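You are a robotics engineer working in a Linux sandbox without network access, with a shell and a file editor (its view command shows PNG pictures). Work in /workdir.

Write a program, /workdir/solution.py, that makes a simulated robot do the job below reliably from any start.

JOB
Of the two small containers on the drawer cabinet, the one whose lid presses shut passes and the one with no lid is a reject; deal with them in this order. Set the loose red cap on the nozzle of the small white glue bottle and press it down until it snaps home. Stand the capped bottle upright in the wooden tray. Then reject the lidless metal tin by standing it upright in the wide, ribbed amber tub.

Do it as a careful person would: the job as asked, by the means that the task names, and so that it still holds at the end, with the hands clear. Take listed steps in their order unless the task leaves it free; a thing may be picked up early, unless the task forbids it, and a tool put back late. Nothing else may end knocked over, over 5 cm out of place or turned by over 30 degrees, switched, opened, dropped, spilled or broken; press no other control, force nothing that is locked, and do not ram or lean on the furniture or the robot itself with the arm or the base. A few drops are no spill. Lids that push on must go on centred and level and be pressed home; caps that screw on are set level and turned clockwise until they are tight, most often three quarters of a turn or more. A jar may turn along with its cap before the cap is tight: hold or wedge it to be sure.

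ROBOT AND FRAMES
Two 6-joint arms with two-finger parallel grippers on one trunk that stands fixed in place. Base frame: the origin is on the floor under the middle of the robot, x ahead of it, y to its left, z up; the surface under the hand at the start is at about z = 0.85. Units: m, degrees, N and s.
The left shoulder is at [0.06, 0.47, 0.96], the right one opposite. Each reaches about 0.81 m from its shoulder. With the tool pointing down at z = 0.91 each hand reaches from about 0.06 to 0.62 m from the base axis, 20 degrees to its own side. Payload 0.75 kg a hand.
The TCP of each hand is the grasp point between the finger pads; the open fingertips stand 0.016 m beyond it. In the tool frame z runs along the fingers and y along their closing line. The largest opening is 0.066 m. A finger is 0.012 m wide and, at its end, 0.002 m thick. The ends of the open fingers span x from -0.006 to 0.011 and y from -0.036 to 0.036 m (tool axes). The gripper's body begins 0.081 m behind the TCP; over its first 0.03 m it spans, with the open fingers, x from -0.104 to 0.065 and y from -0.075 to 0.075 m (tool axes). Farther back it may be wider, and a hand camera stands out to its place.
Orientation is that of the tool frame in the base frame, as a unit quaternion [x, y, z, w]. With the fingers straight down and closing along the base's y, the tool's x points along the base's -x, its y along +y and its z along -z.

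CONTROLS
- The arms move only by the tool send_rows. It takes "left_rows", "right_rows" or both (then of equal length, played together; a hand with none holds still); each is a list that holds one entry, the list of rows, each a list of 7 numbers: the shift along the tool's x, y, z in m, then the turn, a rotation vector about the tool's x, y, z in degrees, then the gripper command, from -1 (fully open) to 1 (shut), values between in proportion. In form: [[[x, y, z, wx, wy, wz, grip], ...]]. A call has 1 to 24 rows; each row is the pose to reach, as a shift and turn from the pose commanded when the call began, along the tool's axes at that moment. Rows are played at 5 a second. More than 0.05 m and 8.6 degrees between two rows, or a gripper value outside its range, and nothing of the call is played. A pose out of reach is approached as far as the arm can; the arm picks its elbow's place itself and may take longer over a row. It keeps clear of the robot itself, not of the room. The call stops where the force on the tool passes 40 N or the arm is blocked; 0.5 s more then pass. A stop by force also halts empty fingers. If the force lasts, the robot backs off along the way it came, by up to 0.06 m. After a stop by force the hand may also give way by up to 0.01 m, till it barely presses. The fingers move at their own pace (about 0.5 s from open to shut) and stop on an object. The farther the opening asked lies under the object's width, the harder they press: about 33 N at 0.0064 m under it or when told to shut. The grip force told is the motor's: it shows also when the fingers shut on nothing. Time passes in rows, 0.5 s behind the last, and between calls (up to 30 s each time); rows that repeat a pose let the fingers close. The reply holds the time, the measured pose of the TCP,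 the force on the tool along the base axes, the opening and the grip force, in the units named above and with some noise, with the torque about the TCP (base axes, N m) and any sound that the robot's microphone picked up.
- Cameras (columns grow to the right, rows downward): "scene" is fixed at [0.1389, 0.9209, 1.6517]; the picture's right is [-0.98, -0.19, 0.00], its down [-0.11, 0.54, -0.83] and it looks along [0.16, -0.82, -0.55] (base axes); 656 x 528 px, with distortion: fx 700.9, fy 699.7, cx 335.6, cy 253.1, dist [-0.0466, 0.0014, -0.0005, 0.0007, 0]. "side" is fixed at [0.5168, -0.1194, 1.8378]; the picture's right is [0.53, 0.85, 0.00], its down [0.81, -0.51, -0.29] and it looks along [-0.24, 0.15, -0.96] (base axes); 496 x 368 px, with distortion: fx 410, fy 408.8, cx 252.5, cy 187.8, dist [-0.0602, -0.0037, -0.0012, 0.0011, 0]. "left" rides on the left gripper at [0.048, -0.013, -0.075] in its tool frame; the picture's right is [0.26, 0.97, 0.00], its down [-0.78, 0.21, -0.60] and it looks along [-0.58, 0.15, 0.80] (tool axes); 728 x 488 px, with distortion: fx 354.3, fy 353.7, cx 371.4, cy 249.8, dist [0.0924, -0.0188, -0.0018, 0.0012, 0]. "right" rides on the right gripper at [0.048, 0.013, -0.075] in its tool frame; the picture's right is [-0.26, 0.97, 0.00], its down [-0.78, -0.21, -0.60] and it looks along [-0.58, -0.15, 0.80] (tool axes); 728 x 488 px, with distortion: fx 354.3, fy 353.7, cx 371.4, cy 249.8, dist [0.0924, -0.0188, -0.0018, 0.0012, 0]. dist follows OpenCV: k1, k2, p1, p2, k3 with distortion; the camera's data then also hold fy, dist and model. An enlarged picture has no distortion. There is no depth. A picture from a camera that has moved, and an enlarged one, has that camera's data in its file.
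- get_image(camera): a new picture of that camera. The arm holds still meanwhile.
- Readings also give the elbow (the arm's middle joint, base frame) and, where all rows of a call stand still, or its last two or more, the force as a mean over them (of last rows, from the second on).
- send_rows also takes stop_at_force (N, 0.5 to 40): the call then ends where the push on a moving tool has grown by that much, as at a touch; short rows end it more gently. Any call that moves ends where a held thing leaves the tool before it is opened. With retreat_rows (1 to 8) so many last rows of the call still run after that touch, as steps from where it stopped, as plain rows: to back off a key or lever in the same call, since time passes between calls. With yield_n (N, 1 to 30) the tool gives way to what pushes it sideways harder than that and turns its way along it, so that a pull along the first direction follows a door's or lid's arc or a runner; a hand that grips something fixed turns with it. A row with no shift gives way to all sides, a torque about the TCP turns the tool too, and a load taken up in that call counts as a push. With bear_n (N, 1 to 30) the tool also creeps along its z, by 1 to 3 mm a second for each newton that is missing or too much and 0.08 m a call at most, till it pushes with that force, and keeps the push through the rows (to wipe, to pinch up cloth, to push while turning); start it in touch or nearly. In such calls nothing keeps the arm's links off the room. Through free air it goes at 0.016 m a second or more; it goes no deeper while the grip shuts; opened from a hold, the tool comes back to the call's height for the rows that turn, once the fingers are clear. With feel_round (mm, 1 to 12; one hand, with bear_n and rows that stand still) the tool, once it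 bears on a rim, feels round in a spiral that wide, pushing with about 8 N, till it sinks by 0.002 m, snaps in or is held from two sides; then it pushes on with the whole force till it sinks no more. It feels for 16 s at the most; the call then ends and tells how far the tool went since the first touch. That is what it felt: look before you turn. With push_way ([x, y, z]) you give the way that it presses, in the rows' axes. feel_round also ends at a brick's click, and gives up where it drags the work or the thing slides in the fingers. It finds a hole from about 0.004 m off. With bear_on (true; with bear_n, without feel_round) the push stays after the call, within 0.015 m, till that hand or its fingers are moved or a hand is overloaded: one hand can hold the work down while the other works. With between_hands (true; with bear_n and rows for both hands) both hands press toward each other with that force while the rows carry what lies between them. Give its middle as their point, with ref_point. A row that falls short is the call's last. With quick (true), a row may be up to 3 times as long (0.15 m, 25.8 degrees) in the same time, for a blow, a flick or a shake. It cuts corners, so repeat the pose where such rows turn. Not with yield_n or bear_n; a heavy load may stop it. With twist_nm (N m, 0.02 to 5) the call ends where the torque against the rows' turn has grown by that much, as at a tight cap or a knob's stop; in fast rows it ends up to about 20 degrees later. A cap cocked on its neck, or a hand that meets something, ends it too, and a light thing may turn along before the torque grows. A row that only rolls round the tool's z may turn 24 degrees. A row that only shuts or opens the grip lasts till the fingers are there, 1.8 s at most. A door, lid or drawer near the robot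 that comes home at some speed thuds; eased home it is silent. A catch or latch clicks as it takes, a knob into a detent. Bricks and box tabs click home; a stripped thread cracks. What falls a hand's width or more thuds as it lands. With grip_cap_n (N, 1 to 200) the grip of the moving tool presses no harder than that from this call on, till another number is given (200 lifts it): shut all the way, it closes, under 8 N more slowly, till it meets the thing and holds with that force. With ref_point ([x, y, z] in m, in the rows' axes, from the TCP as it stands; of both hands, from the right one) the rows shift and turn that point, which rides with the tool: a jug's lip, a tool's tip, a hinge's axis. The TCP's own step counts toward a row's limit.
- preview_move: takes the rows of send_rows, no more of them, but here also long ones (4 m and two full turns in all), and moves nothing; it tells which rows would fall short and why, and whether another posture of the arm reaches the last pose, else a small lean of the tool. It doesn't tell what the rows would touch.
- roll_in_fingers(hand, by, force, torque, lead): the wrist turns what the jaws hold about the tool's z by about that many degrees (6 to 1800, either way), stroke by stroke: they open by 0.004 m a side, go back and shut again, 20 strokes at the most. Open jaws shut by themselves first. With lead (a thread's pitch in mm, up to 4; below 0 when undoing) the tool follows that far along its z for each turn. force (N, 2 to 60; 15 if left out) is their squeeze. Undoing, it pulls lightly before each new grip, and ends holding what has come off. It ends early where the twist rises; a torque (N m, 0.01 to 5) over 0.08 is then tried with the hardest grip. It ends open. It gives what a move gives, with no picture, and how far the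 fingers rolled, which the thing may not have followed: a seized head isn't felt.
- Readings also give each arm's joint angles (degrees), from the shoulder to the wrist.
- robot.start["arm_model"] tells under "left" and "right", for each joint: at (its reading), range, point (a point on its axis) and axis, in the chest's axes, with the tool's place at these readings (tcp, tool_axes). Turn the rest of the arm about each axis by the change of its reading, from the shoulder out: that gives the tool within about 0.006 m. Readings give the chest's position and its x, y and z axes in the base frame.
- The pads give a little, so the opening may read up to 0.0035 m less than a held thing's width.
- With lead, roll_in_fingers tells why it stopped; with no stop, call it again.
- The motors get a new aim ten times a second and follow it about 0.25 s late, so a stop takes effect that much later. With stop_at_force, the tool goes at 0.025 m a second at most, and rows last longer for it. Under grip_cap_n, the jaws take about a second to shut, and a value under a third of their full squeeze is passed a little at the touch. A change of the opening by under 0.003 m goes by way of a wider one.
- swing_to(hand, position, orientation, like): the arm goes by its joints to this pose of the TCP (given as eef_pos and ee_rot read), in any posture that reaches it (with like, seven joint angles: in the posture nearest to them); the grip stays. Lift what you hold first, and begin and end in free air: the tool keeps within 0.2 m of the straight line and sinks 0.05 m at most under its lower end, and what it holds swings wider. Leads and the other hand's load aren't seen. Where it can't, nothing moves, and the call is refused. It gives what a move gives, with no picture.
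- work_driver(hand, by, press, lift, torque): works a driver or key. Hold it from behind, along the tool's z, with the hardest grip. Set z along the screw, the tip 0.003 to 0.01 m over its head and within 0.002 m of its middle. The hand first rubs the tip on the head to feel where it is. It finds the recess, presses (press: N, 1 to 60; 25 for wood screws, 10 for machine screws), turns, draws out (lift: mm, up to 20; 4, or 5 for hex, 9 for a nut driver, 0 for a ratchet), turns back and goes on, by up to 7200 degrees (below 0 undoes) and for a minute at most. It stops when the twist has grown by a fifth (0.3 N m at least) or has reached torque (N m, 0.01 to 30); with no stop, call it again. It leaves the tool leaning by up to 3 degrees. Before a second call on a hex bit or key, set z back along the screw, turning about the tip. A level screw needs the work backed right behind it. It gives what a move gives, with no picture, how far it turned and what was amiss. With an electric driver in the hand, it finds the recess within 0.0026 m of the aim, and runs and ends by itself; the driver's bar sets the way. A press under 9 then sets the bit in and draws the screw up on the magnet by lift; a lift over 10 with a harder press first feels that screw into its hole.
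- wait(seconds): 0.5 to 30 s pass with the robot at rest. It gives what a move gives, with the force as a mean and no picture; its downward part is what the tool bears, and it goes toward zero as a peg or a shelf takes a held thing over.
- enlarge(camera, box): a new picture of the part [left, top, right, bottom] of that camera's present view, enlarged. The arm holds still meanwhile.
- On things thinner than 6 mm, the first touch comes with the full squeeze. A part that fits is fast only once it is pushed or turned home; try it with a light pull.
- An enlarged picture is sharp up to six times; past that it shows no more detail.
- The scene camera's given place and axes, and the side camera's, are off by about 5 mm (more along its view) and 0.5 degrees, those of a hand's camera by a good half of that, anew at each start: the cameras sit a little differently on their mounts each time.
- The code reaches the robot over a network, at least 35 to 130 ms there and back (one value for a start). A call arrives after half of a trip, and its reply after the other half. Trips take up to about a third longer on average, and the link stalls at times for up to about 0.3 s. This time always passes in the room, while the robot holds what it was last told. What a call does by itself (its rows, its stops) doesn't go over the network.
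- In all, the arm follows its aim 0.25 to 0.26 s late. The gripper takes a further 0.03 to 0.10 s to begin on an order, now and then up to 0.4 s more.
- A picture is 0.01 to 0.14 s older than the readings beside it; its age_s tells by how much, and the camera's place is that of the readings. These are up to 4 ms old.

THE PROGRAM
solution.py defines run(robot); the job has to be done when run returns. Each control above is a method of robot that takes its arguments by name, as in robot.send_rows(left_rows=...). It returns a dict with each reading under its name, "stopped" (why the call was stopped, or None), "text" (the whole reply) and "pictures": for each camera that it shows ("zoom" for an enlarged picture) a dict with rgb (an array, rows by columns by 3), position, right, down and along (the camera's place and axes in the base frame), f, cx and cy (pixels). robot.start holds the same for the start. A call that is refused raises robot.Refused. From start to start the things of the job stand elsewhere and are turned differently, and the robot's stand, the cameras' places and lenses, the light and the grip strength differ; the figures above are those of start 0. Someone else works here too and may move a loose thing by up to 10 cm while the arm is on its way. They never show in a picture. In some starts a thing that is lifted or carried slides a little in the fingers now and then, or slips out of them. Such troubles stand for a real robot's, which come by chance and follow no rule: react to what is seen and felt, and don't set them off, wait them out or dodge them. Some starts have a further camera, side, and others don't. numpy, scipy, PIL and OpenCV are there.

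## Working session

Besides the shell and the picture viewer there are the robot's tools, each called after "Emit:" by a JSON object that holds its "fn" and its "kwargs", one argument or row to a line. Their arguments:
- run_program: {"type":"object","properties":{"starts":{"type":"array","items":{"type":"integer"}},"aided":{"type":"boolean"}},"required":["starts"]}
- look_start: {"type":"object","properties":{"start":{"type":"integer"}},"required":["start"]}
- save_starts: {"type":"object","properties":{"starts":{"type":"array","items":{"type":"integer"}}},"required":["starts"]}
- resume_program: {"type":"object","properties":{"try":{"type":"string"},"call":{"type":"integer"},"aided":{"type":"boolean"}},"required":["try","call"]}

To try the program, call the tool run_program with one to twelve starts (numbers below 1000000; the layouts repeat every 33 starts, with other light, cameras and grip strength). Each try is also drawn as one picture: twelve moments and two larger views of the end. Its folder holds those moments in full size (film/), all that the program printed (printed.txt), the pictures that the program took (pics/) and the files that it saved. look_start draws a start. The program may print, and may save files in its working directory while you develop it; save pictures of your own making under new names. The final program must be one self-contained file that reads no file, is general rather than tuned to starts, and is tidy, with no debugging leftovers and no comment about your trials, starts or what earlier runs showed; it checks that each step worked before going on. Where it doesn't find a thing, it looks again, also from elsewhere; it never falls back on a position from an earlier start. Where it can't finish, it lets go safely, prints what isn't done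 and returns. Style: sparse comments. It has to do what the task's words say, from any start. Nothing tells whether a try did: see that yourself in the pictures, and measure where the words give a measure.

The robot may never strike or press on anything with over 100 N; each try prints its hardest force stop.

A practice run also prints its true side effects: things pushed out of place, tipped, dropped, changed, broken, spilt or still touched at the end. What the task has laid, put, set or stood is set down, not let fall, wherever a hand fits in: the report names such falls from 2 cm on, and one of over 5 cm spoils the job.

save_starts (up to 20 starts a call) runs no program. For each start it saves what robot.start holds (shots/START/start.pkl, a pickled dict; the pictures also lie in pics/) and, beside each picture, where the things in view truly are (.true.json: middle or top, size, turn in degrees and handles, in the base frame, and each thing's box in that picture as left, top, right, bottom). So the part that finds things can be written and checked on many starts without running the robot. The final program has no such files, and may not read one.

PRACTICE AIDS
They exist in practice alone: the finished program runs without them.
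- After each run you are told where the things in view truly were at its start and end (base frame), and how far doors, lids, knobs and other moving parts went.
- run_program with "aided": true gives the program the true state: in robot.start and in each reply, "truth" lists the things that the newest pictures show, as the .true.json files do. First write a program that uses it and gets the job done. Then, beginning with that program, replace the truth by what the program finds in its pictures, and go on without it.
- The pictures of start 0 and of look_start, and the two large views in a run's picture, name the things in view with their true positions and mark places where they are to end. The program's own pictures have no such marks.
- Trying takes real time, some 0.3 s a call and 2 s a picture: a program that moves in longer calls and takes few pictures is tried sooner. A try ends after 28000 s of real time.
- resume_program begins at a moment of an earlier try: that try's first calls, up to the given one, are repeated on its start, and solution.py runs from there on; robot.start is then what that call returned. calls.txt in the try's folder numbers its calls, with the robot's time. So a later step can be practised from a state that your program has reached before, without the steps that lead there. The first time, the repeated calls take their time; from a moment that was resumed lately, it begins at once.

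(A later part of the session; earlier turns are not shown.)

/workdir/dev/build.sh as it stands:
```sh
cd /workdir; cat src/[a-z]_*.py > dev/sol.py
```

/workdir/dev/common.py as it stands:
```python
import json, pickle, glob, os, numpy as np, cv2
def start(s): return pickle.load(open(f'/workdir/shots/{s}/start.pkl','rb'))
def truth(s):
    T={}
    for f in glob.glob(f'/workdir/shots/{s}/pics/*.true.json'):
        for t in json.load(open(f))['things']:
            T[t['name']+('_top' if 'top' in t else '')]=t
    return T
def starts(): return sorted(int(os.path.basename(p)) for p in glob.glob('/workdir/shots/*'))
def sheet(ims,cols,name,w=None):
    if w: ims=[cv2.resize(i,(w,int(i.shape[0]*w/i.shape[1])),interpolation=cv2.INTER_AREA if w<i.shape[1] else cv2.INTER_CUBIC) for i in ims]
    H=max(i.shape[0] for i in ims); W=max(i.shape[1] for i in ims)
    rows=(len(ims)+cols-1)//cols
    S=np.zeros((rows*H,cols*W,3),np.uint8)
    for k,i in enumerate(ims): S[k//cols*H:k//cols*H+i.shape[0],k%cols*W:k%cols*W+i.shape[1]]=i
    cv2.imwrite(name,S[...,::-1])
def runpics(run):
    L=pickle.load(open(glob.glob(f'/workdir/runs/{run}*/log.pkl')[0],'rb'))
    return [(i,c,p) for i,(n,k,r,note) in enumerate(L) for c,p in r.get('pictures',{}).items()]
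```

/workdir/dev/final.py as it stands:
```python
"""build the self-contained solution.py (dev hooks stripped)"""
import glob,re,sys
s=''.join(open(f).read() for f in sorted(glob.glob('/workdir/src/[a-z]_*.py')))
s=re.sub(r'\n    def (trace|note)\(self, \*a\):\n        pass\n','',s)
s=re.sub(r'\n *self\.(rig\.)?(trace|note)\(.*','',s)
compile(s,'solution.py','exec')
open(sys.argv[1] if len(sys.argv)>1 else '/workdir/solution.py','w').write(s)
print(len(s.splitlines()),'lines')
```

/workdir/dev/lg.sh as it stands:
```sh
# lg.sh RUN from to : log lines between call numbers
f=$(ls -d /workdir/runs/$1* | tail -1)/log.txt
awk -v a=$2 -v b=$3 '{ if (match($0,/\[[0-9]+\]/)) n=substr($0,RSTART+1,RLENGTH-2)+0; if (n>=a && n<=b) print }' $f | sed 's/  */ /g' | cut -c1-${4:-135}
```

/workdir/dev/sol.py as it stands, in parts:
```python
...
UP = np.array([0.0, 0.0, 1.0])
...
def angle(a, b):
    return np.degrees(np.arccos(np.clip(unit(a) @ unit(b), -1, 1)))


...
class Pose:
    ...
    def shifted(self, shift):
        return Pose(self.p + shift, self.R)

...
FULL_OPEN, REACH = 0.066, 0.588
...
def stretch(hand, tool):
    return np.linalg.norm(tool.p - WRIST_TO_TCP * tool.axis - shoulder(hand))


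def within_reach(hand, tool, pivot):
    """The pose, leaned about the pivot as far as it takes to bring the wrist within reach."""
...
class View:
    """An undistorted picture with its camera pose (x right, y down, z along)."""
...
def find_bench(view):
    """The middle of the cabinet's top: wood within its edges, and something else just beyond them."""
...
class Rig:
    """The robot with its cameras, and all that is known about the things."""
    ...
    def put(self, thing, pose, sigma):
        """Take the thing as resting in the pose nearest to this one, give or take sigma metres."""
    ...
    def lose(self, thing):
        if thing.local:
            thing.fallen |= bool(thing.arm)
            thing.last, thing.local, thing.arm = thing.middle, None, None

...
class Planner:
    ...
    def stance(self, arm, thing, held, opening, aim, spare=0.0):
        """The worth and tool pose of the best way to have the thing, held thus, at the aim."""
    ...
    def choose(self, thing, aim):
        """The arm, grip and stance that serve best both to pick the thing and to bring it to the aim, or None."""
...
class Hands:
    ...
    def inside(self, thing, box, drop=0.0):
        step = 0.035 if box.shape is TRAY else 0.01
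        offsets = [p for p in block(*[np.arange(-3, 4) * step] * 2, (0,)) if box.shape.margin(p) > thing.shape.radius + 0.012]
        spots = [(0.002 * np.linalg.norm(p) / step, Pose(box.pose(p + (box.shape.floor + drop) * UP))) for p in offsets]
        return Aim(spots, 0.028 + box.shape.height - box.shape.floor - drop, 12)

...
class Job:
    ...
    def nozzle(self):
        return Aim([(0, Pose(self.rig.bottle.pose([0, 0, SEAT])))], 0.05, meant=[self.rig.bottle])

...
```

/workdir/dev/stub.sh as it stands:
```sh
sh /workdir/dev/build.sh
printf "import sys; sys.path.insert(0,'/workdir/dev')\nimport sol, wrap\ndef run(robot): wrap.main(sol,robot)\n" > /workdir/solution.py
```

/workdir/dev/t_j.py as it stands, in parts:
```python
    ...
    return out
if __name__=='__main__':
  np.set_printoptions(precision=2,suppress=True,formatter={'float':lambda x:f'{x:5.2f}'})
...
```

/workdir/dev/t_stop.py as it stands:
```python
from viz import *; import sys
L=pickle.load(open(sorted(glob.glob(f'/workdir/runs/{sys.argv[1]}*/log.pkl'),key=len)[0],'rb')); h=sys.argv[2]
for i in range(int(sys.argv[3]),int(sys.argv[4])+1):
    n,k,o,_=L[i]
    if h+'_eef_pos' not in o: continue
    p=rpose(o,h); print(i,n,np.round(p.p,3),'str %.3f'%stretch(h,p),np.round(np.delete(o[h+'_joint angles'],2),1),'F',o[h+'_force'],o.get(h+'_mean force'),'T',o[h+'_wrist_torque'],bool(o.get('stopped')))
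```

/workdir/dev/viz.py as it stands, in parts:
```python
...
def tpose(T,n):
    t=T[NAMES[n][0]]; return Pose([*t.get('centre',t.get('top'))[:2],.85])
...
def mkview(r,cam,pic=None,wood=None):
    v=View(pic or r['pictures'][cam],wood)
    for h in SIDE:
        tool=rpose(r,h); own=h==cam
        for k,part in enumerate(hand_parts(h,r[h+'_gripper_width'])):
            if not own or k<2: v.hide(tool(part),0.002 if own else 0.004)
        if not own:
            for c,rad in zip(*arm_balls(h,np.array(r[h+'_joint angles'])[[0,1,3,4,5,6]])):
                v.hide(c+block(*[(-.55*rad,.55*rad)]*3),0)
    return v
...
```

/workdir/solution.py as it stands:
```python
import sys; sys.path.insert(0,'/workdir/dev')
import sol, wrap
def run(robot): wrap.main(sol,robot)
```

Emit:
{"fn": "run_program", "kwargs": {
  "starts": [34,35,36,37,38,39,40,41,42,43,44,45],
  "aided": true
}}

```text
start 34: the program ran to its end; ended at 259 s after 120 calls; force stops 0; side effects: none; picture: runs/020_start34/film.png
truly, at the start (base frame, m): labelled thin-glue bottle middle [0.346, 0.005, 0.902], turned 37.0 degrees; wooden tray top [0.534, -0.19, 0.858], turned 88.0 degrees; swab tin middle [0.413, 0.187, 0.9], turned -149.0 degrees; wax tub top [0.652, 0.137, 0.862], turned -167.0 degrees; nozzle cap middle [0.414, 0.05, 0.862], turned 90.0 degrees; wooden tray middle [0.534, -0.19, 0.875], turned 90.0 degrees; lid middle [0.48, 0.47, 1.033], turned -100.0 degrees; wood-glue bottle middle [0.48, 0.47, 0.944], turned -100.0 degrees; amber glue tub middle [0.652, 0.137, 0.907], turned -167.0 degrees; top abrasives cabinet drawer middle [0.471, -0.03, 0.719], slid to 0.0 (shut 0.0, open 0.385)
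truly, at the end (base frame, m): labelled thin-glue bottle middle [0.536, -0.189, 0.91], turned 7.0 degrees; wooden tray top [0.534, -0.19, 0.858], turned 88.0 degrees; swab tin middle [0.646, 0.124, 0.912], turned -135.0 degrees; wax tub top [0.653, 0.136, 0.862], turned -167.0 degrees; lid middle [0.48, 0.47, 1.033], turned -100.0 degrees; nozzle cap middle [0.536, -0.189, 0.953], turned 81.0 degrees; wood-glue bottle middle [0.48, 0.47, 0.944], turned -100.0 degrees
truly, parts that move: top abrasives cabinet drawer slides from 0 (shut) to 385 (open) mm: 0 at the start, 0 to 0 on the way, 0 at the end; second abrasives cabinet drawer slides from 0 (shut) to 385 (open) mm: 0 at the start, 0 to 0 on the way, 0 at the end
[38] SOUND snap

start 35: the program ran to its end; ended at 237 s after 94 calls; force stops 0; side effects: none; picture: runs/020_start35/film.png
truly, at the start (base frame, m): labelled thin-glue bottle middle [0.463, -0.1, 0.902], turned 21.0 degrees; wooden tray top [0.414, -0.24, 0.858], turned 88.0 degrees; swab tin middle [0.346, 0.097, 0.9], turned 68.0 degrees; wax tub top [0.506, 0.078, 0.862], turned 88.0 degrees; nozzle cap middle [0.294, 0.0, 0.862], turned 90.0 degrees; amber glue tub middle [0.506, 0.078, 0.907], turned 88.0 degrees; wooden tray middle [0.414, -0.24, 0.875], turned 90.0 degrees; lid middle [0.48, 0.42, 1.033], turned -100.0 degrees; wood-glue bottle middle [0.48, 0.42, 0.944], turned -100.0 degrees
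truly, at the end (base frame, m): labelled thin-glue bottle middle [0.419, -0.239, 0.91], turned 11.0 degrees; wooden tray top [0.414, -0.24, 0.858], turned 88.0 degrees; swab tin middle [0.508, 0.086, 0.912], turned 79.0 degrees; wax tub top [0.506, 0.078, 0.862], turned 88.0 degrees; nozzle cap middle [0.419, -0.239, 0.953], turned 60.0 degrees; wooden tray middle [0.414, -0.24, 0.875], turned 90.0 degrees; lid middle [0.48, 0.42, 1.033], turned -100.0 degrees; wood-glue bottle middle [0.48, 0.42, 0.944], turned -100.0 degrees; amber glue tub middle [0.506, 0.078, 0.907], turned 88.0 degrees
truly, parts that move: top abrasives cabinet drawer slides from 0 (shut) to 385 (open) mm: 0 at the start, 0 to 0 on the way, 0 at the end; second abrasives cabinet drawer slides from 0 (shut) to 385 (open) mm: 0 at the start, 0 to 0 on the way, 0 at the end
[39] SOUND snap

start 36: the program ran to its end; ended at 221 s after 95 calls; force stops 0; side effects: none; picture: runs/020_start36/film.png
truly, at the start (base frame, m): labelled thin-glue bottle middle [0.465, -0.032, 0.902], turned 42.0 degrees; wooden tray top [0.427, -0.19, 0.858], turned 88.0 degrees; swab tin middle [0.312, 0.154, 0.9], turned 20.0 degrees; wax tub top [0.538, 0.137, 0.862], turned 155.0 degrees; nozzle cap middle [0.307, 0.05, 0.862], turned 90.0 degrees; wooden tray middle [0.427, -0.19, 0.875], turned 90.0 degrees; amber glue tub middle [0.538, 0.137, 0.907], turned 155.0 degrees; lid middle [0.48, 0.47, 1.033], turned -100.0 degrees; top abrasives cabinet drawer middle [0.471, -0.03, 0.719], slid to 0.0 (shut 0.0, open 0.385)
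truly, at the end (base frame, m): labelled thin-glue bottle middle [0.43, -0.186, 0.91], turned 31.0 degrees; wooden tray top [0.427, -0.19, 0.858], turned 88.0 degrees; swab tin middle [0.542, 0.126, 0.912], turned 46.0 degrees; wax tub top [0.538, 0.137, 0.862], turned 155.0 degrees; nozzle cap middle [0.43, -0.186, 0.953], turned 69.0 degrees; wooden tray middle [0.427, -0.19, 0.875], turned 90.0 degrees; wood-glue bottle middle [0.48, 0.47, 0.944], turned -100.0 degrees
truly, parts that move: top abrasives cabinet drawer slides from 0 (shut) to 385 (open) mm: 0 at the start, 0 to 0 on the way, 0 at the end; second abrasives cabinet drawer slides from 0 (shut) to 385 (open) mm: 0 at the start, 0 to 0 on the way, 0 at the end
[41] SOUND snap

start 37: the program ran to its end; ended at 271 s after 112 calls; force stops 0; side effects: none; picture: runs/020_start37/film.png
truly, at the start (base frame, m): labelled thin-glue bottle middle [0.362, -0.048, 0.902], turned -74.0 degrees; wooden tray top [0.544, -0.29, 0.858], turned 88.0 degrees; swab tin middle [0.316, 0.073, 0.9], turned -92.0 degrees; wax tub top [0.55, 0.05, 0.862], turned 91.0 degrees; nozzle cap middle [0.424, -0.05, 0.862], turned 90.0 degrees; amber glue tub middle [0.55, 0.05, 0.907], turned 91.0 degrees; wooden tray middle [0.544, -0.29, 0.875], turned 90.0 degrees; lid middle [0.48, 0.37, 1.033], turned -100.0 degrees; wood-glue bottle middle [0.48, 0.37, 0.944], turned -100.0 degrees; top abrasives cabinet drawer middle [0.471, -0.13, 0.719], slid to 0.0 (shut 0.0, open 0.385)
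truly, at the end (base frame, m): labelled thin-glue bottle middle [0.547, -0.289, 0.91], turned -104.0 degrees; wooden tray top [0.544, -0.29, 0.858], turned 88.0 degrees; swab tin middle [0.542, 0.04, 0.912], turned -66.0 degrees; wax tub top [0.55, 0.05, 0.862], turned 91.0 degrees; lid middle [0.48, 0.37, 1.033], turned -100.0 degrees; wood-glue bottle middle [0.48, 0.37, 0.944], turned -100.0 degrees; nozzle cap middle [0.547, -0.289, 0.953], turned 10.0 degrees
truly, parts that move: top abrasives cabinet drawer slides from 0 (shut) to 385 (open) mm: 0 at the start, 0 to 0 on the way, 0 at the end; second abrasives cabinet drawer slides from 0 (shut) to 385 (open) mm: 0 at the start, 0 to 0 on the way, 0 at the end
[39] SOUND snap
[73] Trouble: the tin has been moved

start 38: the program ran to its end; ended at 238 s after 99 calls; force stops 0; side effects: none; picture: runs/020_start38/film.png
truly, at the start (base frame, m): labelled thin-glue bottle middle [0.495, -0.096, 0.902], turned -3.0 degrees; wooden tray top [0.439, -0.24, 0.858], turned 88.0 degrees; swab tin middle [0.311, 0.109, 0.9], turned -139.0 degrees; wax tub top [0.513, 0.044, 0.862], turned -175.0 degrees; nozzle cap middle [0.319, 0.0, 0.862], turned 90.0 degrees; amber glue tub middle [0.513, 0.044, 0.907], turned -175.0 degrees; wooden tray middle [0.439, -0.24, 0.875], turned 90.0 degrees; lid middle [0.48, 0.42, 1.033], turned -100.0 degrees; wood-glue bottle middle [0.48, 0.42, 0.944], turned -100.0 degrees
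truly, at the end (base frame, m): labelled thin-glue bottle middle [0.441, -0.239, 0.91], turned -13.0 degrees; wooden tray top [0.439, -0.24, 0.858], turned 88.0 degrees; swab tin middle [0.516, 0.031, 0.912], turned -118.0 degrees; wax tub top [0.513, 0.044, 0.862], turned -175.0 degrees; nozzle cap middle [0.441, -0.239, 0.953], turned 59.0 degrees; wooden tray middle [0.439, -0.24, 0.875], turned 90.0 degrees; lid middle [0.48, 0.42, 1.033], turned -100.0 degrees; wood-glue bottle middle [0.48, 0.42, 0.944], turned -100.0 degrees
truly, parts that move: top abrasives cabinet drawer slides from 0 (shut) to 385 (open) mm: 0 at the start, 0 to 0 on the way, 0 at the end; second abrasives cabinet drawer slides from 0 (shut) to 385 (open) mm: 0 at the start, 0 to 0 on the way, 0 at the end
[40] SOUND snap

start 39: the program ran to its end; ended at 329 s after 142 calls; force stops 0; side effects: none; picture: runs/020_start39/film.png
truly, at the start (base frame, m): labelled thin-glue bottle middle [0.46, 0.107, 0.902], turned -11.0 degrees; wooden tray top [0.53, -0.119, 0.858], turned 88.0 degrees; swab tin middle [0.408, 0.227, 0.9], turned 104.0 degrees; wax tub top [0.623, 0.109, 0.862], turned 96.0 degrees; nozzle cap middle [0.41, 0.121, 0.862], turned 90.0 degrees; wooden tray middle [0.53, -0.119, 0.875], turned 90.0 degrees; lid middle [0.53, 0.47, 1.033], turned -100.0 degrees; wood-glue bottle middle [0.53, 0.47, 0.944], turned -100.0 degrees; amber glue tub middle [0.623, 0.109, 0.907], turned 96.0 degrees
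truly, at the end (base frame, m): labelled thin-glue bottle middle [0.532, -0.117, 0.91], turned -30.0 degrees; wooden tray top [0.53, -0.119, 0.858], turned 88.0 degrees; swab tin middle [0.615, 0.091, 0.912], turned 128.0 degrees; wax tub top [0.623, 0.109, 0.862], turned 96.0 degrees; nozzle cap middle [0.532, -0.117, 0.953], turned 11.0 degrees
truly, parts that move: top abrasives cabinet drawer slides from 0 (shut) to 385 (open) mm: 0 at the start, 0 to 0 on the way, 0 at the end; second abrasives cabinet drawer slides from 0 (shut) to 385 (open) mm: 0 at the start, 0 to 0 on the way, 0 at the end
[37] SOUND snap
[101] Trouble: the tin has been moved

start 40: the program ran to its end; ended at 221 s after 95 calls; force stops 0; side effects: none; picture: runs/020_start40/film.png
truly, at the start (base frame, m): labelled thin-glue bottle middle [0.487, -0.097, 0.902], turned 87.0 degrees; wooden tray top [0.535, -0.24, 0.858], turned 88.0 degrees; swab tin middle [0.445, 0.098, 0.9], turned 129.0 degrees; wax tub top [0.673, 0.077, 0.862], turned -132.0 degrees; nozzle cap middle [0.415, 0.0, 0.862], turned 90.0 degrees; wooden tray middle [0.535, -0.24, 0.875], turned 90.0 degrees; lid middle [0.48, 0.42, 1.033], turned -100.0 degrees; wood-glue bottle middle [0.48, 0.42, 0.944], turned -100.0 degrees; top abrasives cabinet drawer middle [0.471, -0.08, 0.719], slid to 0.0 (shut 0.0, open 0.385); amber glue tub middle [0.673, 0.077, 0.907], turned -132.0 degrees
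truly, at the end (base frame, m): labelled thin-glue bottle middle [0.538, -0.239, 0.91], turned 74.0 degrees; wooden tray top [0.535, -0.24, 0.858], turned 88.0 degrees; swab tin middle [0.643, 0.068, 0.912], turned 164.0 degrees; wax tub top [0.673, 0.077, 0.862], turned -131.0 degrees; lid middle [0.48, 0.42, 1.033], turned -100.0 degrees; nozzle cap middle [0.538, -0.239, 0.953], turned 84.0 degrees; wood-glue bottle middle [0.48, 0.42, 0.944], turned -100.0 degrees
truly, parts that move: top abrasives cabinet drawer slides from 0 (shut) to 385 (open) mm: 0 at the start, 0 to 0 on the way, 0 at the end; second abrasives cabinet drawer slides from 0 (shut) to 385 (open) mm: 0 at the start, 0 to 0 on the way, 0 at the end
[39] SOUND snap

start 41: the program ran to its end; ended at 220 s after 90 calls; force stops 0; side effects: none; picture: runs/020_start41/film.png
truly, at the start (base frame, m): labelled thin-glue bottle middle [0.306, -0.184, 0.902], turned -31.0 degrees; wooden tray top [0.446, -0.24, 0.858], turned 88.0 degrees; swab tin middle [0.313, 0.083, 0.9], turned 85.0 degrees; wax tub top [0.508, 0.064, 0.862], turned -16.0 degrees; nozzle cap middle [0.326, 0.0, 0.862], turned 90.0 degrees; wooden tray middle [0.446, -0.24, 0.875], turned 90.0 degrees; amber glue tub middle [0.508, 0.064, 0.907], turned -16.0 degrees; lid middle [0.48, 0.42, 1.033], turned -100.0 degrees; top abrasives cabinet drawer middle [0.471, -0.08, 0.719], slid to 0.0 (shut 0.0, open 0.385); teaspoon middle [0.646, -0.33, 0.857], turned 90.0 degrees
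truly, at the end (base frame, m): labelled thin-glue bottle middle [0.448, -0.238, 0.91], turned -50.0 degrees; wooden tray top [0.446, -0.24, 0.858], turned 88.0 degrees; swab tin middle [0.515, 0.049, 0.912], turned 110.0 degrees; wax tub top [0.51, 0.061, 0.862], turned -16.0 degrees; nozzle cap middle [0.448, -0.238, 0.953], turned 51.0 degrees; lid middle [0.48, 0.42, 1.033], turned -100.0 degrees; wooden tray middle [0.446, -0.24, 0.875], turned 90.0 degrees; wood-glue bottle middle [0.48, 0.42, 0.944], turned -100.0 degrees; amber glue tub middle [0.51, 0.061, 0.907], turned -16.0 degrees
truly, parts that move: top abrasives cabinet drawer slides from 0 (shut) to 385 (open) mm: 0 at the start, 0 to 0 on the way, 0 at the end; second abrasives cabinet drawer slides from 0 (shut) to 385 (open) mm: 0 at the start, 0 to 0 on the way, 0 at the end
[34] SOUND snap

start 42: the program ran to its end; ended at 254 s after 106 calls; force stops 0; side effects: none; picture: runs/020_start42/film.png
truly, at the start (base frame, m): labelled thin-glue bottle middle [0.392, 0.11, 0.902], turned 14.0 degrees; wooden tray top [0.48, -0.201, 0.858], turned 88.0 degrees; swab tin middle [0.314, 0.151, 0.9], turned 11.0 degrees; wax tub top [0.538, 0.13, 0.862], turned -5.0 degrees; nozzle cap middle [0.36, 0.039, 0.862], turned 90.0 degrees; lid middle [0.48, 0.42, 1.033], turned -100.0 degrees; wooden tray middle [0.48, -0.201, 0.875], turned 90.0 degrees; amber glue tub middle [0.538, 0.13, 0.907], turned -5.0 degrees; wood-glue bottle middle [0.48, 0.42, 0.944], turned -100.0 degrees; top abrasives cabinet drawer middle [0.471, -0.08, 0.719], slid to 0.0 (shut 0.0, open 0.385)
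truly, at the end (base frame, m): labelled thin-glue bottle middle [0.48, -0.199, 0.91], turned -16.0 degrees; wooden tray top [0.48, -0.201, 0.858], turned 88.0 degrees; swab tin middle [0.539, 0.118, 0.912], turned 39.0 degrees; wax tub top [0.538, 0.13, 0.862], turned -5.0 degrees; nozzle cap middle [0.48, -0.199, 0.953], turned 59.0 degrees; lid middle [0.48, 0.42, 1.033], turned -100.0 degrees; wooden tray middle [0.48, -0.201, 0.875], turned 90.0 degrees; wood-glue bottle middle [0.48, 0.42, 0.944], turned -100.0 degrees
truly, parts that move: top abrasives cabinet drawer slides from 0 (shut) to 385 (open) mm: 0 at the start, 0 to 0 on the way, 0 at the end; second abrasives cabinet drawer slides from 0 (shut) to 385 (open) mm: 0 at the start, 0 to 0 on the way, 0 at the end
[40] SOUND snap
[70] Trouble: the tin has been moved

start 43: the program ran to its end; ended at 272 s after 128 calls; force stops 0; side effects: none; picture: runs/020_start43/film.png
truly, at the start (base frame, m): labelled thin-glue bottle middle [0.367, -0.056, 0.902], turned -69.0 degrees; wooden tray top [0.53, -0.251, 0.858], turned 88.0 degrees; swab tin middle [0.403, 0.12, 0.9], turned 95.0 degrees; wax tub top [0.583, 0.066, 0.862], turned 15.0 degrees; nozzle cap middle [0.41, -0.011, 0.862], turned 90.0 degrees; wooden tray middle [0.53, -0.251, 0.875], turned 90.0 degrees; lid middle [0.53, 0.37, 1.033], turned -100.0 degrees; amber glue tub middle [0.583, 0.066, 0.907], turned 15.0 degrees; wood-glue bottle middle [0.53, 0.37, 0.944], turned -100.0 degrees; top abrasives cabinet drawer middle [0.521, -0.13, 0.719], slid to 0.0 (shut 0.0, open 0.385)
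truly, at the end (base frame, m): labelled thin-glue bottle middle [0.532, -0.25, 0.91], turned -99.0 degrees; wooden tray top [0.53, -0.251, 0.858], turned 88.0 degrees; swab tin middle [0.602, 0.065, 0.912], turned 67.0 degrees; wax tub top [0.583, 0.066, 0.862], turned 15.0 degrees; lid middle [0.53, 0.37, 1.033], turned -100.0 degrees; nozzle cap middle [0.532, -0.25, 0.953], turned 68.0 degrees; wood-glue bottle middle [0.53, 0.37, 0.944], turned -100.0 degrees; wooden tray middle [0.53, -0.251, 0.875], turned 90.0 degrees
truly, parts that move: top abrasives cabinet drawer slides from 0 (shut) to 385 (open) mm: 0 at the start, 0 to 0 on the way, 0 at the end; second abrasives cabinet drawer slides from 0 (shut) to 385 (open) mm: 0 at the start, 0 to 0 on the way, 0 at the end
[43] SOUND snap

start 44: the program ran to its end; ended at 235 s after 106 calls; force stops 0; side effects: none; picture: runs/020_start44/film.png
truly, at the start (base frame, m): labelled thin-glue bottle middle [0.438, 0.088, 0.902], turned 109.0 degrees; wooden tray top [0.48, -0.218, 0.858], turned 88.0 degrees; swab tin middle [0.357, 0.118, 0.9], turned 142.0 degrees; wax tub top [0.603, 0.011, 0.862], turned 98.0 degrees; lid middle [0.48, 0.37, 1.033], turned -100.0 degrees; nozzle cap middle [0.36, 0.022, 0.862], turned 90.0 degrees; wood-glue bottle middle [0.48, 0.37, 0.944], turned -100.0 degrees; wooden tray middle [0.48, -0.218, 0.875], turned 90.0 degrees; amber glue tub middle [0.603, 0.011, 0.907], turned 98.0 degrees; top abrasives cabinet drawer middle [0.471, -0.13, 0.719], slid to 0.0 (shut 0.0, open 0.385)
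truly, at the end (base frame, m): labelled thin-glue bottle middle [0.485, -0.214, 0.91], turned 79.0 degrees; wooden tray top [0.48, -0.218, 0.858], turned 88.0 degrees; swab tin middle [0.61, 0.041, 0.912], turned 135.0 degrees; wax tub top [0.604, 0.011, 0.862], turned 98.0 degrees; lid middle [0.48, 0.37, 1.033], turned -100.0 degrees; nozzle cap middle [0.485, -0.214, 0.953], turned 59.0 degrees; wood-glue bottle middle [0.48, 0.37, 0.944], turned -100.0 degrees; wooden tray middle [0.48, -0.218, 0.875], turned 90.0 degrees
truly, parts that move: top abrasives cabinet drawer slides from 0 (shut) to 385 (open) mm: 0 at the start, 0 to 0 on the way, 0 at the end; second abrasives cabinet drawer slides from 0 (shut) to 385 (open) mm: 0 at the start, 0 to 0 on the way, 0 at the end
[47] SOUND snap

start 45: the program ran to its end; ended at 266 s after 104 calls; force stops 0; side effects: none; picture: runs/020_start45/film.png
truly, at the start (base frame, m): labelled thin-glue bottle middle [0.324, -0.072, 0.902], turned -36.0 degrees; wooden tray top [0.524, -0.24, 0.858], turned 88.0 degrees; swab tin middle [0.303, 0.131, 0.9], turned 15.0 degrees; wax tub top [0.545, 0.007, 0.862], turned 179.0 degrees; nozzle cap middle [0.404, 0.0, 0.862], turned 90.0 degrees; amber glue tub middle [0.545, 0.007, 0.907], turned 179.0 degrees; wooden tray middle [0.524, -0.24, 0.875], turned 90.0 degrees; lid middle [0.48, 0.42, 1.033], turned -100.0 degrees; wood-glue bottle middle [0.48, 0.42, 0.944], turned -100.0 degrees
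truly, at the end (base frame, m): labelled thin-glue bottle middle [0.527, -0.24, 0.91], turned -66.0 degrees; wooden tray top [0.524, -0.24, 0.858], turned 88.0 degrees; swab tin middle [0.538, -0.005, 0.912], turned 37.0 degrees; wax tub top [0.545, 0.007, 0.862], turned 179.0 degrees; lid middle [0.48, 0.42, 1.033], turned -100.0 degrees; nozzle cap middle [0.527, -0.24, 0.953], turned 88.0 degrees; wood-glue bottle middle [0.48, 0.42, 0.944], turned -100.0 degrees; wooden tray middle [0.524, -0.24, 0.875], turned 90.0 degrees
truly, parts that move: top abrasives cabinet drawer slides from 0 (shut) to 385 (open) mm: 0 at the start, 0 to 0 on the way, 0 at the end; second abrasives cabinet drawer slides from 0 (shut) to 385 (open) mm: 0 at the start, 0 to 0 on the way, 0 at the end
[38] SOUND snap
[69] Trouble: the tin has been moved
```

```bash
cd /workdir && export OMP_NUM_THREADS=1 && sed -i 's/self\\.(rig\\.)?(trace|note)/(self\\.)?(rig\\.)?(trace|note)/' dev/final.py && cat dev/final.py | sed -n 5p && python dev/final.py && grep -n -E "note|trace" solution.py; cp -r src src_old3; for r in runs/015* runs/016* runs/019* runs/020*; do echo -n "$(basename $r | sed 's/_start/:/') "; grep -E " z([4-9]|[1-9][0-9]+)\.[0-9]$" $r/log.txt | awk '{printf "%s%s:%s:%s ", $1,substr($2,1,2),$4,$NF}'; echo; done | cut -c1-200
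```

```text
s=re.sub(r'\n *(self\.)?(rig\.)?(trace|note)\(.*','',s)
1736 lines
015:6 [125]sc:tin:z7.7 
015:7 [81]le:tin:z5.1 
016:0 [24]le:tub:z5.1 [113]le:tin:z5.6 
016:10 [76]sc:tin:z5.9 
016:11 [76]le:tin:z4.9 
016:12 
016:13 [102]le:tin:z10.1 [103]le:tin:z10.9 
016:9 
019:14 [71]le:tin:z4.2 [91]le:tin:z5.1 
019:16 [87]le:tin:z4.7 
019:17 [76]le:tin:z4.4 [77]sc:tin:z5.4 
019:18 [79]le:tin:z8.1 
019:19 [101]le:tin:z8.0 
019:20 [61]sc:tin:z14.5 [82]le:tin:z4.9 
019:21 
019:22 [73]le:tin:z7.3 [99]ri:tin:z4.7 
020:34 [99]le:tin:z6.7 
020:35 
020:36 
020:37 [65]le:tin:z5.6 [66]le:tin:z7.4 
020:38 [2]ri:tin:z5.0 [82]le:tin:z5.5 
020:39 [96]si:tin:z11.3 [131]le:tin:z6.3 
020:40 [19]ri:cap:z4.1 [74]le:tin:z4.6 
020:41 [2]ri:bottle:z7.5 
020:42 [66]sc:tin:z13.3 [67]si:tin:z8.5 [85]le:tin:z5.0 
020:43 
020:44 
020:45 [63]le:tin:z9.5 [64]le:tin:z10.6 [65]sc:tin:z9.0 [66]si:tin:z13.3 [83]le:tin:z4.5 
```

Emit:
{"fn": "run_program", "kwargs": {
  "starts": [47]
}}

```text
start 47: the program ran to its end; ended at 399 s after 209 calls; force stops 6, the hardest at 40 N; side effects: none; picture: runs/021_start47/film.png
truly, at the start (base frame, m): labelled thin-glue bottle middle [0.577, 0.04, 0.902], turned -136.0 degrees; wooden tray top [0.53, -0.137, 0.858], turned 88.0 degrees; swab tin middle [0.377, 0.207, 0.9], turned -50.0 degrees; wax tub top [0.56, 0.191, 0.862], turned -92.0 degrees; nozzle cap middle [0.41, 0.103, 0.862], turned 90.0 degrees; amber glue tub middle [0.56, 0.191, 0.907], turned -92.0 degrees; wooden tray middle [0.53, -0.137, 0.875], turned 90.0 degrees; lid middle [0.53, 0.47, 1.033], turned -100.0 degrees; wood-glue bottle middle [0.53, 0.47, 0.944], turned -100.0 degrees
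truly, at the end (base frame, m): labelled thin-glue bottle middle [0.51, -0.113, 0.91], turned -168.0 degrees; wooden tray top [0.53, -0.137, 0.858], turned 88.0 degrees; swab tin middle [0.562, 0.177, 0.912], turned -32.0 degrees; wax tub top [0.561, 0.191, 0.862], turned -92.0 degrees; nozzle cap middle [0.51, -0.113, 0.953], turned 9.0 degrees; lid middle [0.53, 0.47, 1.033], turned -100.0 degrees
truly, parts that move: top abrasives cabinet drawer slides from 0 (shut) to 385 (open) mm: 0 at the start, 0 to 0 on the way, 0 at the end; second abrasives cabinet drawer slides from 0 (shut) to 385 (open) mm: 0 at the start, 0 to 0 on the way, 0 at the end
Trouble: stopped in row 4 (right hand): the force on the tool passed its limit at 40 N (the readings are from after the stop); the commanded pose is now the measured one
Trouble: stopped in row 10 (right hand): the force on the tool passed its limit at 40 N (the readings are from after the stop); the commanded pose is now the measured one
Trouble: stopped in row 6 (right hand): the force on the tool passed its limit at 40 N (the readings are from after the stop); the commanded pose is now the measured one
Trouble: stopped in row 5 (right hand): the force on the tool passed its limit at 40 N (the readings are from after the stop); the commanded pose is now the measured one
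Trouble: stopped in row 4 (right hand): the force on the tool passed its limit at 40 N (the readings are from after the stop); the commanded pose is now the measured one
Trouble: stopped in row 5 (right hand): the force on the tool passed its limit at 40 N (the readings are from after the stop); the commanded pose is now the measured one
```

```bash
cd /workdir && cp solution.py dev/fallback_021.py && sh dev/stub.sh
```

```text
(no output)
```

Emit:
{"fn": "run_program", "kwargs": {
  "starts": [47],
  "aided": true
}}

```text
start 47: the program ran to its end; ended at 204 s after 95 calls; force stops 0; side effects: none; picture: runs/022_start47/film.png
truly, at the start (base frame, m): labelled thin-glue bottle middle [0.577, 0.04, 0.902], turned -136.0 degrees; wooden tray top [0.53, -0.137, 0.858], turned 88.0 degrees; swab tin middle [0.377, 0.207, 0.9], turned -50.0 degrees; wax tub top [0.56, 0.191, 0.862], turned -92.0 degrees; nozzle cap middle [0.41, 0.103, 0.862], turned 90.0 degrees; amber glue tub middle [0.56, 0.191, 0.907], turned -92.0 degrees; wooden tray middle [0.53, -0.137, 0.875], turned 90.0 degrees; lid middle [0.53, 0.47, 1.033], turned -100.0 degrees; wood-glue bottle middle [0.53, 0.47, 0.944], turned -100.0 degrees
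truly, at the end (base frame, m): labelled thin-glue bottle middle [0.534, -0.133, 0.91], turned -136.0 degrees; wooden tray top [0.53, -0.137, 0.858], turned 88.0 degrees; swab tin middle [0.563, 0.179, 0.912], turned -31.0 degrees; wax tub top [0.561, 0.19, 0.862], turned -92.0 degrees; nozzle cap middle [0.534, -0.133, 0.953], turned 61.0 degrees; lid middle [0.53, 0.47, 1.033], turned -100.0 degrees
truly, parts that move: top abrasives cabinet drawer slides from 0 (shut) to 385 (open) mm: 0 at the start, 0 to 0 on the way, 0 at the end; second abrasives cabinet drawer slides from 0 (shut) to 385 (open) mm: 0 at the start, 0 to 0 on the way, 0 at the end
[37] SOUND snap
```

```bash
cd /workdir && export OMP_NUM_THREADS=1 && sh dev/lg.sh 022_start47 0 170 100 | grep -v -E "^ \[|<<|>>" | head -70; cd dev; python t_stop.py 022_start47 right 18 62 | cut -c1-130
```

```text
[2] choose cap 0.01 right 50.0 [ 54.7 42.7 74.7 41.1 17.9 -49.7]
[17] grip 0.0105 0.012 32.0
[19] way_to 0.0094
[27] seat [ -1.2 -1.7 144.2] 2.6399
[32] seat [ 1.5 -0.1 111.9] 0.575
[33] nudge [ -0.4 -0.2 108.9] 0.117
[34] thread [-1.7 -0.4 95.6] 0.9081
[35] press 0.089 [-0.8 0.2 88.7] [17.3 19.3 2.9] 
[36] press 0.081 [-0.1 0. 84.6] [ 0.1 -1.6 0.3] 
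[37] SOUND snap
[37] press 3 [-0.6 -0.1 83. ] [20.2 21. 9.6] snap
[39] way_to 0.0206
[41] way_to 0.0206
[47] way_to 0.0206
[52] down 0.002 [0. 0.4 0.7] [-4.2 -1.6 -2.5]
[53] down 0.005 [1.2 0.4 0.7] [ 1.4 1.5 -1.3]
[56] choose tin 0.0177 left 25.0 [ 34.7 1.3 114.3 3.4 39.5 -7.3]
[72] grip 0.0033 0.004 32.0
[74] way_to 0.0194
[80] way_to 0.0196
[85] down 0.002 [ 0.7 0.5 -0.7] [-10.2 5.8 -5.5]
[86] down 0.005 [ 2.1 -0.2 -0.8] [ 1.4 -1.9 1.2]
18 send_rows [0.41 0.1  0.89] str 0.523 [ 54.9  42.5  71.7  33.9  21.8 -48.9] F [6.5, 8.4, -1.2] None T [-0.33, 0.26, 0.24] False
20 send_rows [0.57 0.03 1.01] str 0.590 [45.6 48.7 37.1 -6.3 42.9  1.8] F [-12.1, -13.2, -4.6] None T [0.13, -0.22, -0.01] False
22 send_rows [0.57 0.03 1.01] str 0.591 [45.6 48.8 37.  -6.3 42.9  1.8] F [-3.2, -3.3, -0.7] [-3.13, -3.12, -0.64] T [0.05, -0.06,
23 send_rows [0.57 0.03 1.01] str 0.591 [45.6 48.8 37.  -6.3 42.9  1.8] F [-2.8, -2.9, 0.5] None T [0.05, -0.01, 0.04] False
28 send_rows [0.58 0.04 0.98] str 0.592 [45.6 52.  35.6 -6.5 43.3  2.2] F [11.2, 11.8, 4.1] None T [-0.19, 0.17, 0.01] False
33 send_rows [0.58 0.04 0.98] str 0.592 [45.7 52.  36.1 -6.3 43.4  1.9] F [-15.1, -15.5, -7.2] None T [0.26, -0.35, 0.04] False
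34 send_rows [0.57 0.04 0.96] str 0.591 [45.7 52.6 37.  -6.1 42.9  1.8] F [-1.5, -2.1, -1.5] None T [-0.03, -0.03, -0.04] False
35 send_rows [0.57 0.04 0.96] str 0.587 [45.7 51.9 40.1 -6.6 39.4  2.7] F [17.3, 19.3, 2.9] None T [-0.35, 0.23, -0.08] False
36 send_rows [0.58 0.04 0.95] str 0.586 [45.7 52.1 40.5 -7.  38.7  2.8] F [0.1, -1.6, 0.3] None T [-0.18, 0.16, 0.01] False
37 send_rows [0.57 0.04 0.95] str 0.585 [45.7 51.9 41.2 -6.9 38.3  2.7] F [20.2, 21.0, 9.6] None T [-0.2, 0.22, -0.04] False
38 send_rows [0.57 0.04 0.97] str 0.590 [45.7 51.4 37.6 -6.3 42.4  1.9] F [19.1, 20.0, 3.0] None T [-0.36, 0.25, -0.07] False
40 send_rows [0.57 0.04 0.97] str 0.590 [45.7 51.3 37.9 -6.3 42.2  1.9] F [13.1, 13.1, 1.2] [13.21, 14.02, 1.28] T [-0.27, 0.22, -
41 send_rows [0.57 0.04 0.97] str 0.590 [45.7 51.3 37.9 -6.3 42.2  1.9] F [13.0, 13.5, 0.2] None T [-0.26, 0.18, -0.06] False
42 send_rows [0.57 0.03 1.04] str 0.590 [45.7 46.3 37.  -5.4 44.1  0.8] F [14.7, 14.8, 3.7] None T [-0.08, 0.19, 0.03] False
43 send_rows [ 0.53 -0.14  1.04] str 0.481 [ 33.2  15.   86.2  11.2  30.6 -20.5] F [8.6, 6.9, 1.4] None T [-0.1, 0.04, 0.01] False
44 send_rows [ 0.53 -0.14  1.03] str 0.473 [ 33.2  15.4  88.6  11.7  27.8 -21.2] F [-4.4, -2.6, -3.7] None T [0.18, -0.38, -0.02] 
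48 send_rows [ 0.53 -0.14  1.02] str 0.468 [ 33.3  15.4  90.2  12.9  26.5 -22.2] F [6.4, 3.2, 2.0] None T [-0.17, 0.42, 0.1] False
50 send_rows [ 0.53 -0.14  0.97] str 0.451 [ 33.3  18.8  95.1  19.   18.5 -29. ] F [1.4, 1.9, -1.5] None T [-0.05, 0.01, 0.06] Fal
52 send_rows [ 0.53 -0.14  0.96] str 0.446 [ 33.2  19.6  96.4  21.9  16.4 -31.7] F [-4.2, -1.6, -2.5] None T [0.19, -0.22, -0.13] 
53 send_rows [ 0.53 -0.14  0.96] str 0.446 [ 33.3  19.7  96.4  21.5  15.8 -31.3] F [1.4, 1.5, -1.3] None T [0.11, -0.25, -0.09] Fa
54 send_rows [ 0.53 -0.14  0.96] str 0.446 [ 33.2  19.7  96.5  23.2  15.9 -33.1] F [1.9, 2.8, 0.2] [2.63, 2.88, 0.33] T [0.07, -0.
55 send_rows [ 0.51 -0.15  1.  ] str 0.441 [ 32.9  12.7  97.9  18.4  21.4 -28. ] F [1.3, 2.1, -2.5] None T [0.06, -0.22, -0.06] Fa
57 send_rows [ 0.15 -0.24  1.1 ] str 0.393 [ 77.1 -27.6 110.5 -11.   87.5  40.5] F [2.1, 3.3, -7.6] [2.78, 2.23, -7.68] T [0.4, -0
58 send_rows [ 0.15 -0.24  1.1 ] str 0.393 [ 77.2 -27.6 110.4 -11.   87.5  40.5] F [-0.3, -0.3, -6.3] None T [0.42, -0.15, 0.09] F
59 send_rows [ 0.15 -0.24  1.1 ] str 0.393 [ 77.2 -27.6 110.3 -11.   87.5  40.5] F [0.5, 0.0, -3.9] None T [0.31, -0.12, 0.03] Fal
62 send_rows [ 0.15 -0.24  1.1 ] str 0.394 [ 77.1 -27.6 110.2 -11.   87.6  40.5] F [0.3, 0.0, -2.4] None T [0.27, -0.13, 0.02] Fal
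```

```bash
cd /workdir/dev && export OMP_NUM_THREADS=1 && cat > t_plan.py <<'E'
"""t_plan.py REACH starts: plans from true poses"""
from viz import *; import time,sol,sys
sol.REACH=float(sys.argv[1])
class R: pass
def world(s):
    r=R(); r.start=start(s); r.Refused=Exception; job=Job(r); rig=job.rig; T=truth(s)
    for x in rig.things: rig.put(x,tpose(T,x.shape.name),.01)
    rig.bench=find_bench(View(r.start['pictures']['scene']))
    return job,rig
def one(s):
    job,rig=world(s); out=f'{s:2d}'; notes=[]; sol.Rig.note=lambda s,*a: notes.append(a)
    def rep(thing,aim):
        c=job.plan.choose(thing,aim)
        if not c: return ' | NONE'
        arm,grip,tool=c; w,st=job.plan.stance(arm,thing,grip.held,grip.width+.016,aim)
        up=within_reach(arm.hand,st.shifted(aim.rise*UP),(st*grip.held).p+aim.rise*UP)
        return f' | {notes[-1][2]*1e3:5.1f} {arm.hand[0]} t{notes[-1][4]:.0f} str {stretch(arm.hand,tool):.3f} {stretch(arm.hand,st):.3f} lean {angle((st*grip.held).axis,UP):.0f} {angle((up*grip.held).axis,UP):.0f}'
    out+=rep(rig.cap,job.nozzle()); rig.lose(rig.cap); rig.lose(rig.bottle)
    return out+rep(rig.tin,job.hands.inside(rig.tin,rig.tub))
if __name__=='__main__':
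    from multiprocessing import Pool
    for l in Pool(2).imap(one,map(int,sys.argv[2:])): print(l)
E
time python t_plan.py 0.579 $(seq 0 22)
```

```text
 0 |  13.3 l t15 str 0.454 0.509 lean 0 0 |  14.2 l t30 str 0.358 0.553 lean 0 6
 1 |  20.6 l t10 str 0.532 0.548 lean 0 0 |   6.0 l t40 str 0.359 0.567 lean 0 7
 2 |  21.9 r t15 str 0.486 0.531 lean 0 0 |  16.2 l t30 str 0.408 0.527 lean 0 1
 3 |  21.1 r t20 str 0.517 0.560 lean 0 0 |  16.6 l t30 str 0.346 0.518 lean 0 0
 4 |  12.6 r t15 str 0.536 0.505 lean 0 0 |  10.2 l t30 str 0.410 0.566 lean 0 8
 5 |  22.0 r t15 str 0.497 0.556 lean 0 0 |  13.9 l t30 str 0.379 0.553 lean 0 6
 6 |  15.5 l t25 str 0.474 0.489 lean 0 0 |   7.6 l t40 str 0.332 0.563 lean 0 7
 7 |  21.9 r t15 str 0.548 0.550 lean 0 0 | -13.3 l t50 str 0.423 0.568 lean 0 7
 8 |  21.7 r t15 str 0.501 0.378 lean 0 0 |  15.3 l t30 str 0.399 0.537 lean 0 3
 9 |  18.2 r t40 str 0.464 0.557 lean 0 0 |  16.6 l t30 str 0.349 0.522 lean 0 0
10 |  14.6 r t10 str 0.558 0.520 lean 0 0 |   7.5 l t40 str 0.390 0.555 lean 0 5
11 |  17.9 r t40 str 0.449 0.563 lean 0 0 |  -5.9 l t45 str 0.349 0.567 lean 0 7
12 |  21.3 r t15 str 0.547 0.467 lean 0 0 |   7.2 l t40 str 0.326 0.567 lean 0 7
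13 |   7.1 r t25 str 0.528 0.527 lean 0 0 |  16.0 l t30 str 0.358 0.531 lean 0 2
14 |   8.1 l t45 str 0.471 0.568 lean 0 1 |  17.2 l t25 str 0.374 0.526 lean 0 1
15 |  21.9 r t15 str 0.487 0.480 lean 0 0 |  12.7 l t30 str 0.344 0.567 lean 0 8
16 |  18.8 r t35 str 0.552 0.452 lean 0 0 |   3.2 l t40 str 0.359 0.567 lean 0 8
17 |  20.1 r t15 str 0.558 0.537 lean 0 0 | -13.9 l t50 str 0.390 0.568 lean 0 7
18 |  20.9 r t10 str 0.545 0.513 lean 0 0 |  -7.8 l t45 str 0.387 0.568 lean 0 7
19 |  21.3 l t15 str 0.517 0.566 lean 0 1 |   8.6 l t35 str 0.340 0.563 lean 0 7
20 |  21.2 r t20 str 0.475 0.549 lean 0 0 |  13.7 l t30 str 0.376 0.560 lean 0 7
21 |  21.9 r t15 str 0.444 0.510 lean 0 0 |  16.6 l t30 str 0.389 0.515 lean 0 0
22 |  21.7 r t15 str 0.467 0.416 lean 0 0 |   6.3 r t40 str 0.518 0.564 lean 0 7
real	3m45.179s
user	6m36.767s
sys	0m0.882s
```

```bash
cd /workdir && ls && ls src dev && wc -l src/*.py && cat solution.py | head -30
```

```text
dev
pics
runs
shots
solution.py
src
src_old1
src_old2
src_old3
start0
v
dev:
C1.pkl
C2.pkl
D.pkl
F1.pkl
F2.pkl
RUNS
__pycache__
bench.py
build.sh
camtruth.py
col.py
common.py
exp1.py
exp2.py
exp3.py
exp4.py
exp5.py
fallback_021.py
final.py
fing.py
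kin.py
lg.sh
meas.py
replay.py
sh.py
shapefit.py
sol.py
stub.sh
sub.py
t_bench.py
t_cam.py
t_cam2.py
t_e4.py
t_e5.py
t_fing.py
t_hand.py
t_j.py
t_j2.py
t_model.py
t_mv.py
t_off.py
t_plan.py
t_search.py
t_stiff.py
t_stop.py
t_sv.py
t_sv2.py
t_tray.py
t_tray2.py
t_z.py
tk.py
viz.py
wrap.py

src:
a_geom.py
b_shapes.py
c_view.py
d_search.py
e_bodies.py
f_arm.py
g_rig.py
h_plan.py
i_job.py
  196 src/a_geom.py
  133 src/b_shapes.py
  179 src/c_view.py
  110 src/d_search.py
  107 src/e_bodies.py
  120 src/f_arm.py
  213 src/g_rig.py
  224 src/h_plan.py
  471 src/i_job.py
 1753 total
import sys; sys.path.insert(0,'/workdir/dev')
import sol, wrap
def run(robot): wrap.main(sol,robot)
```

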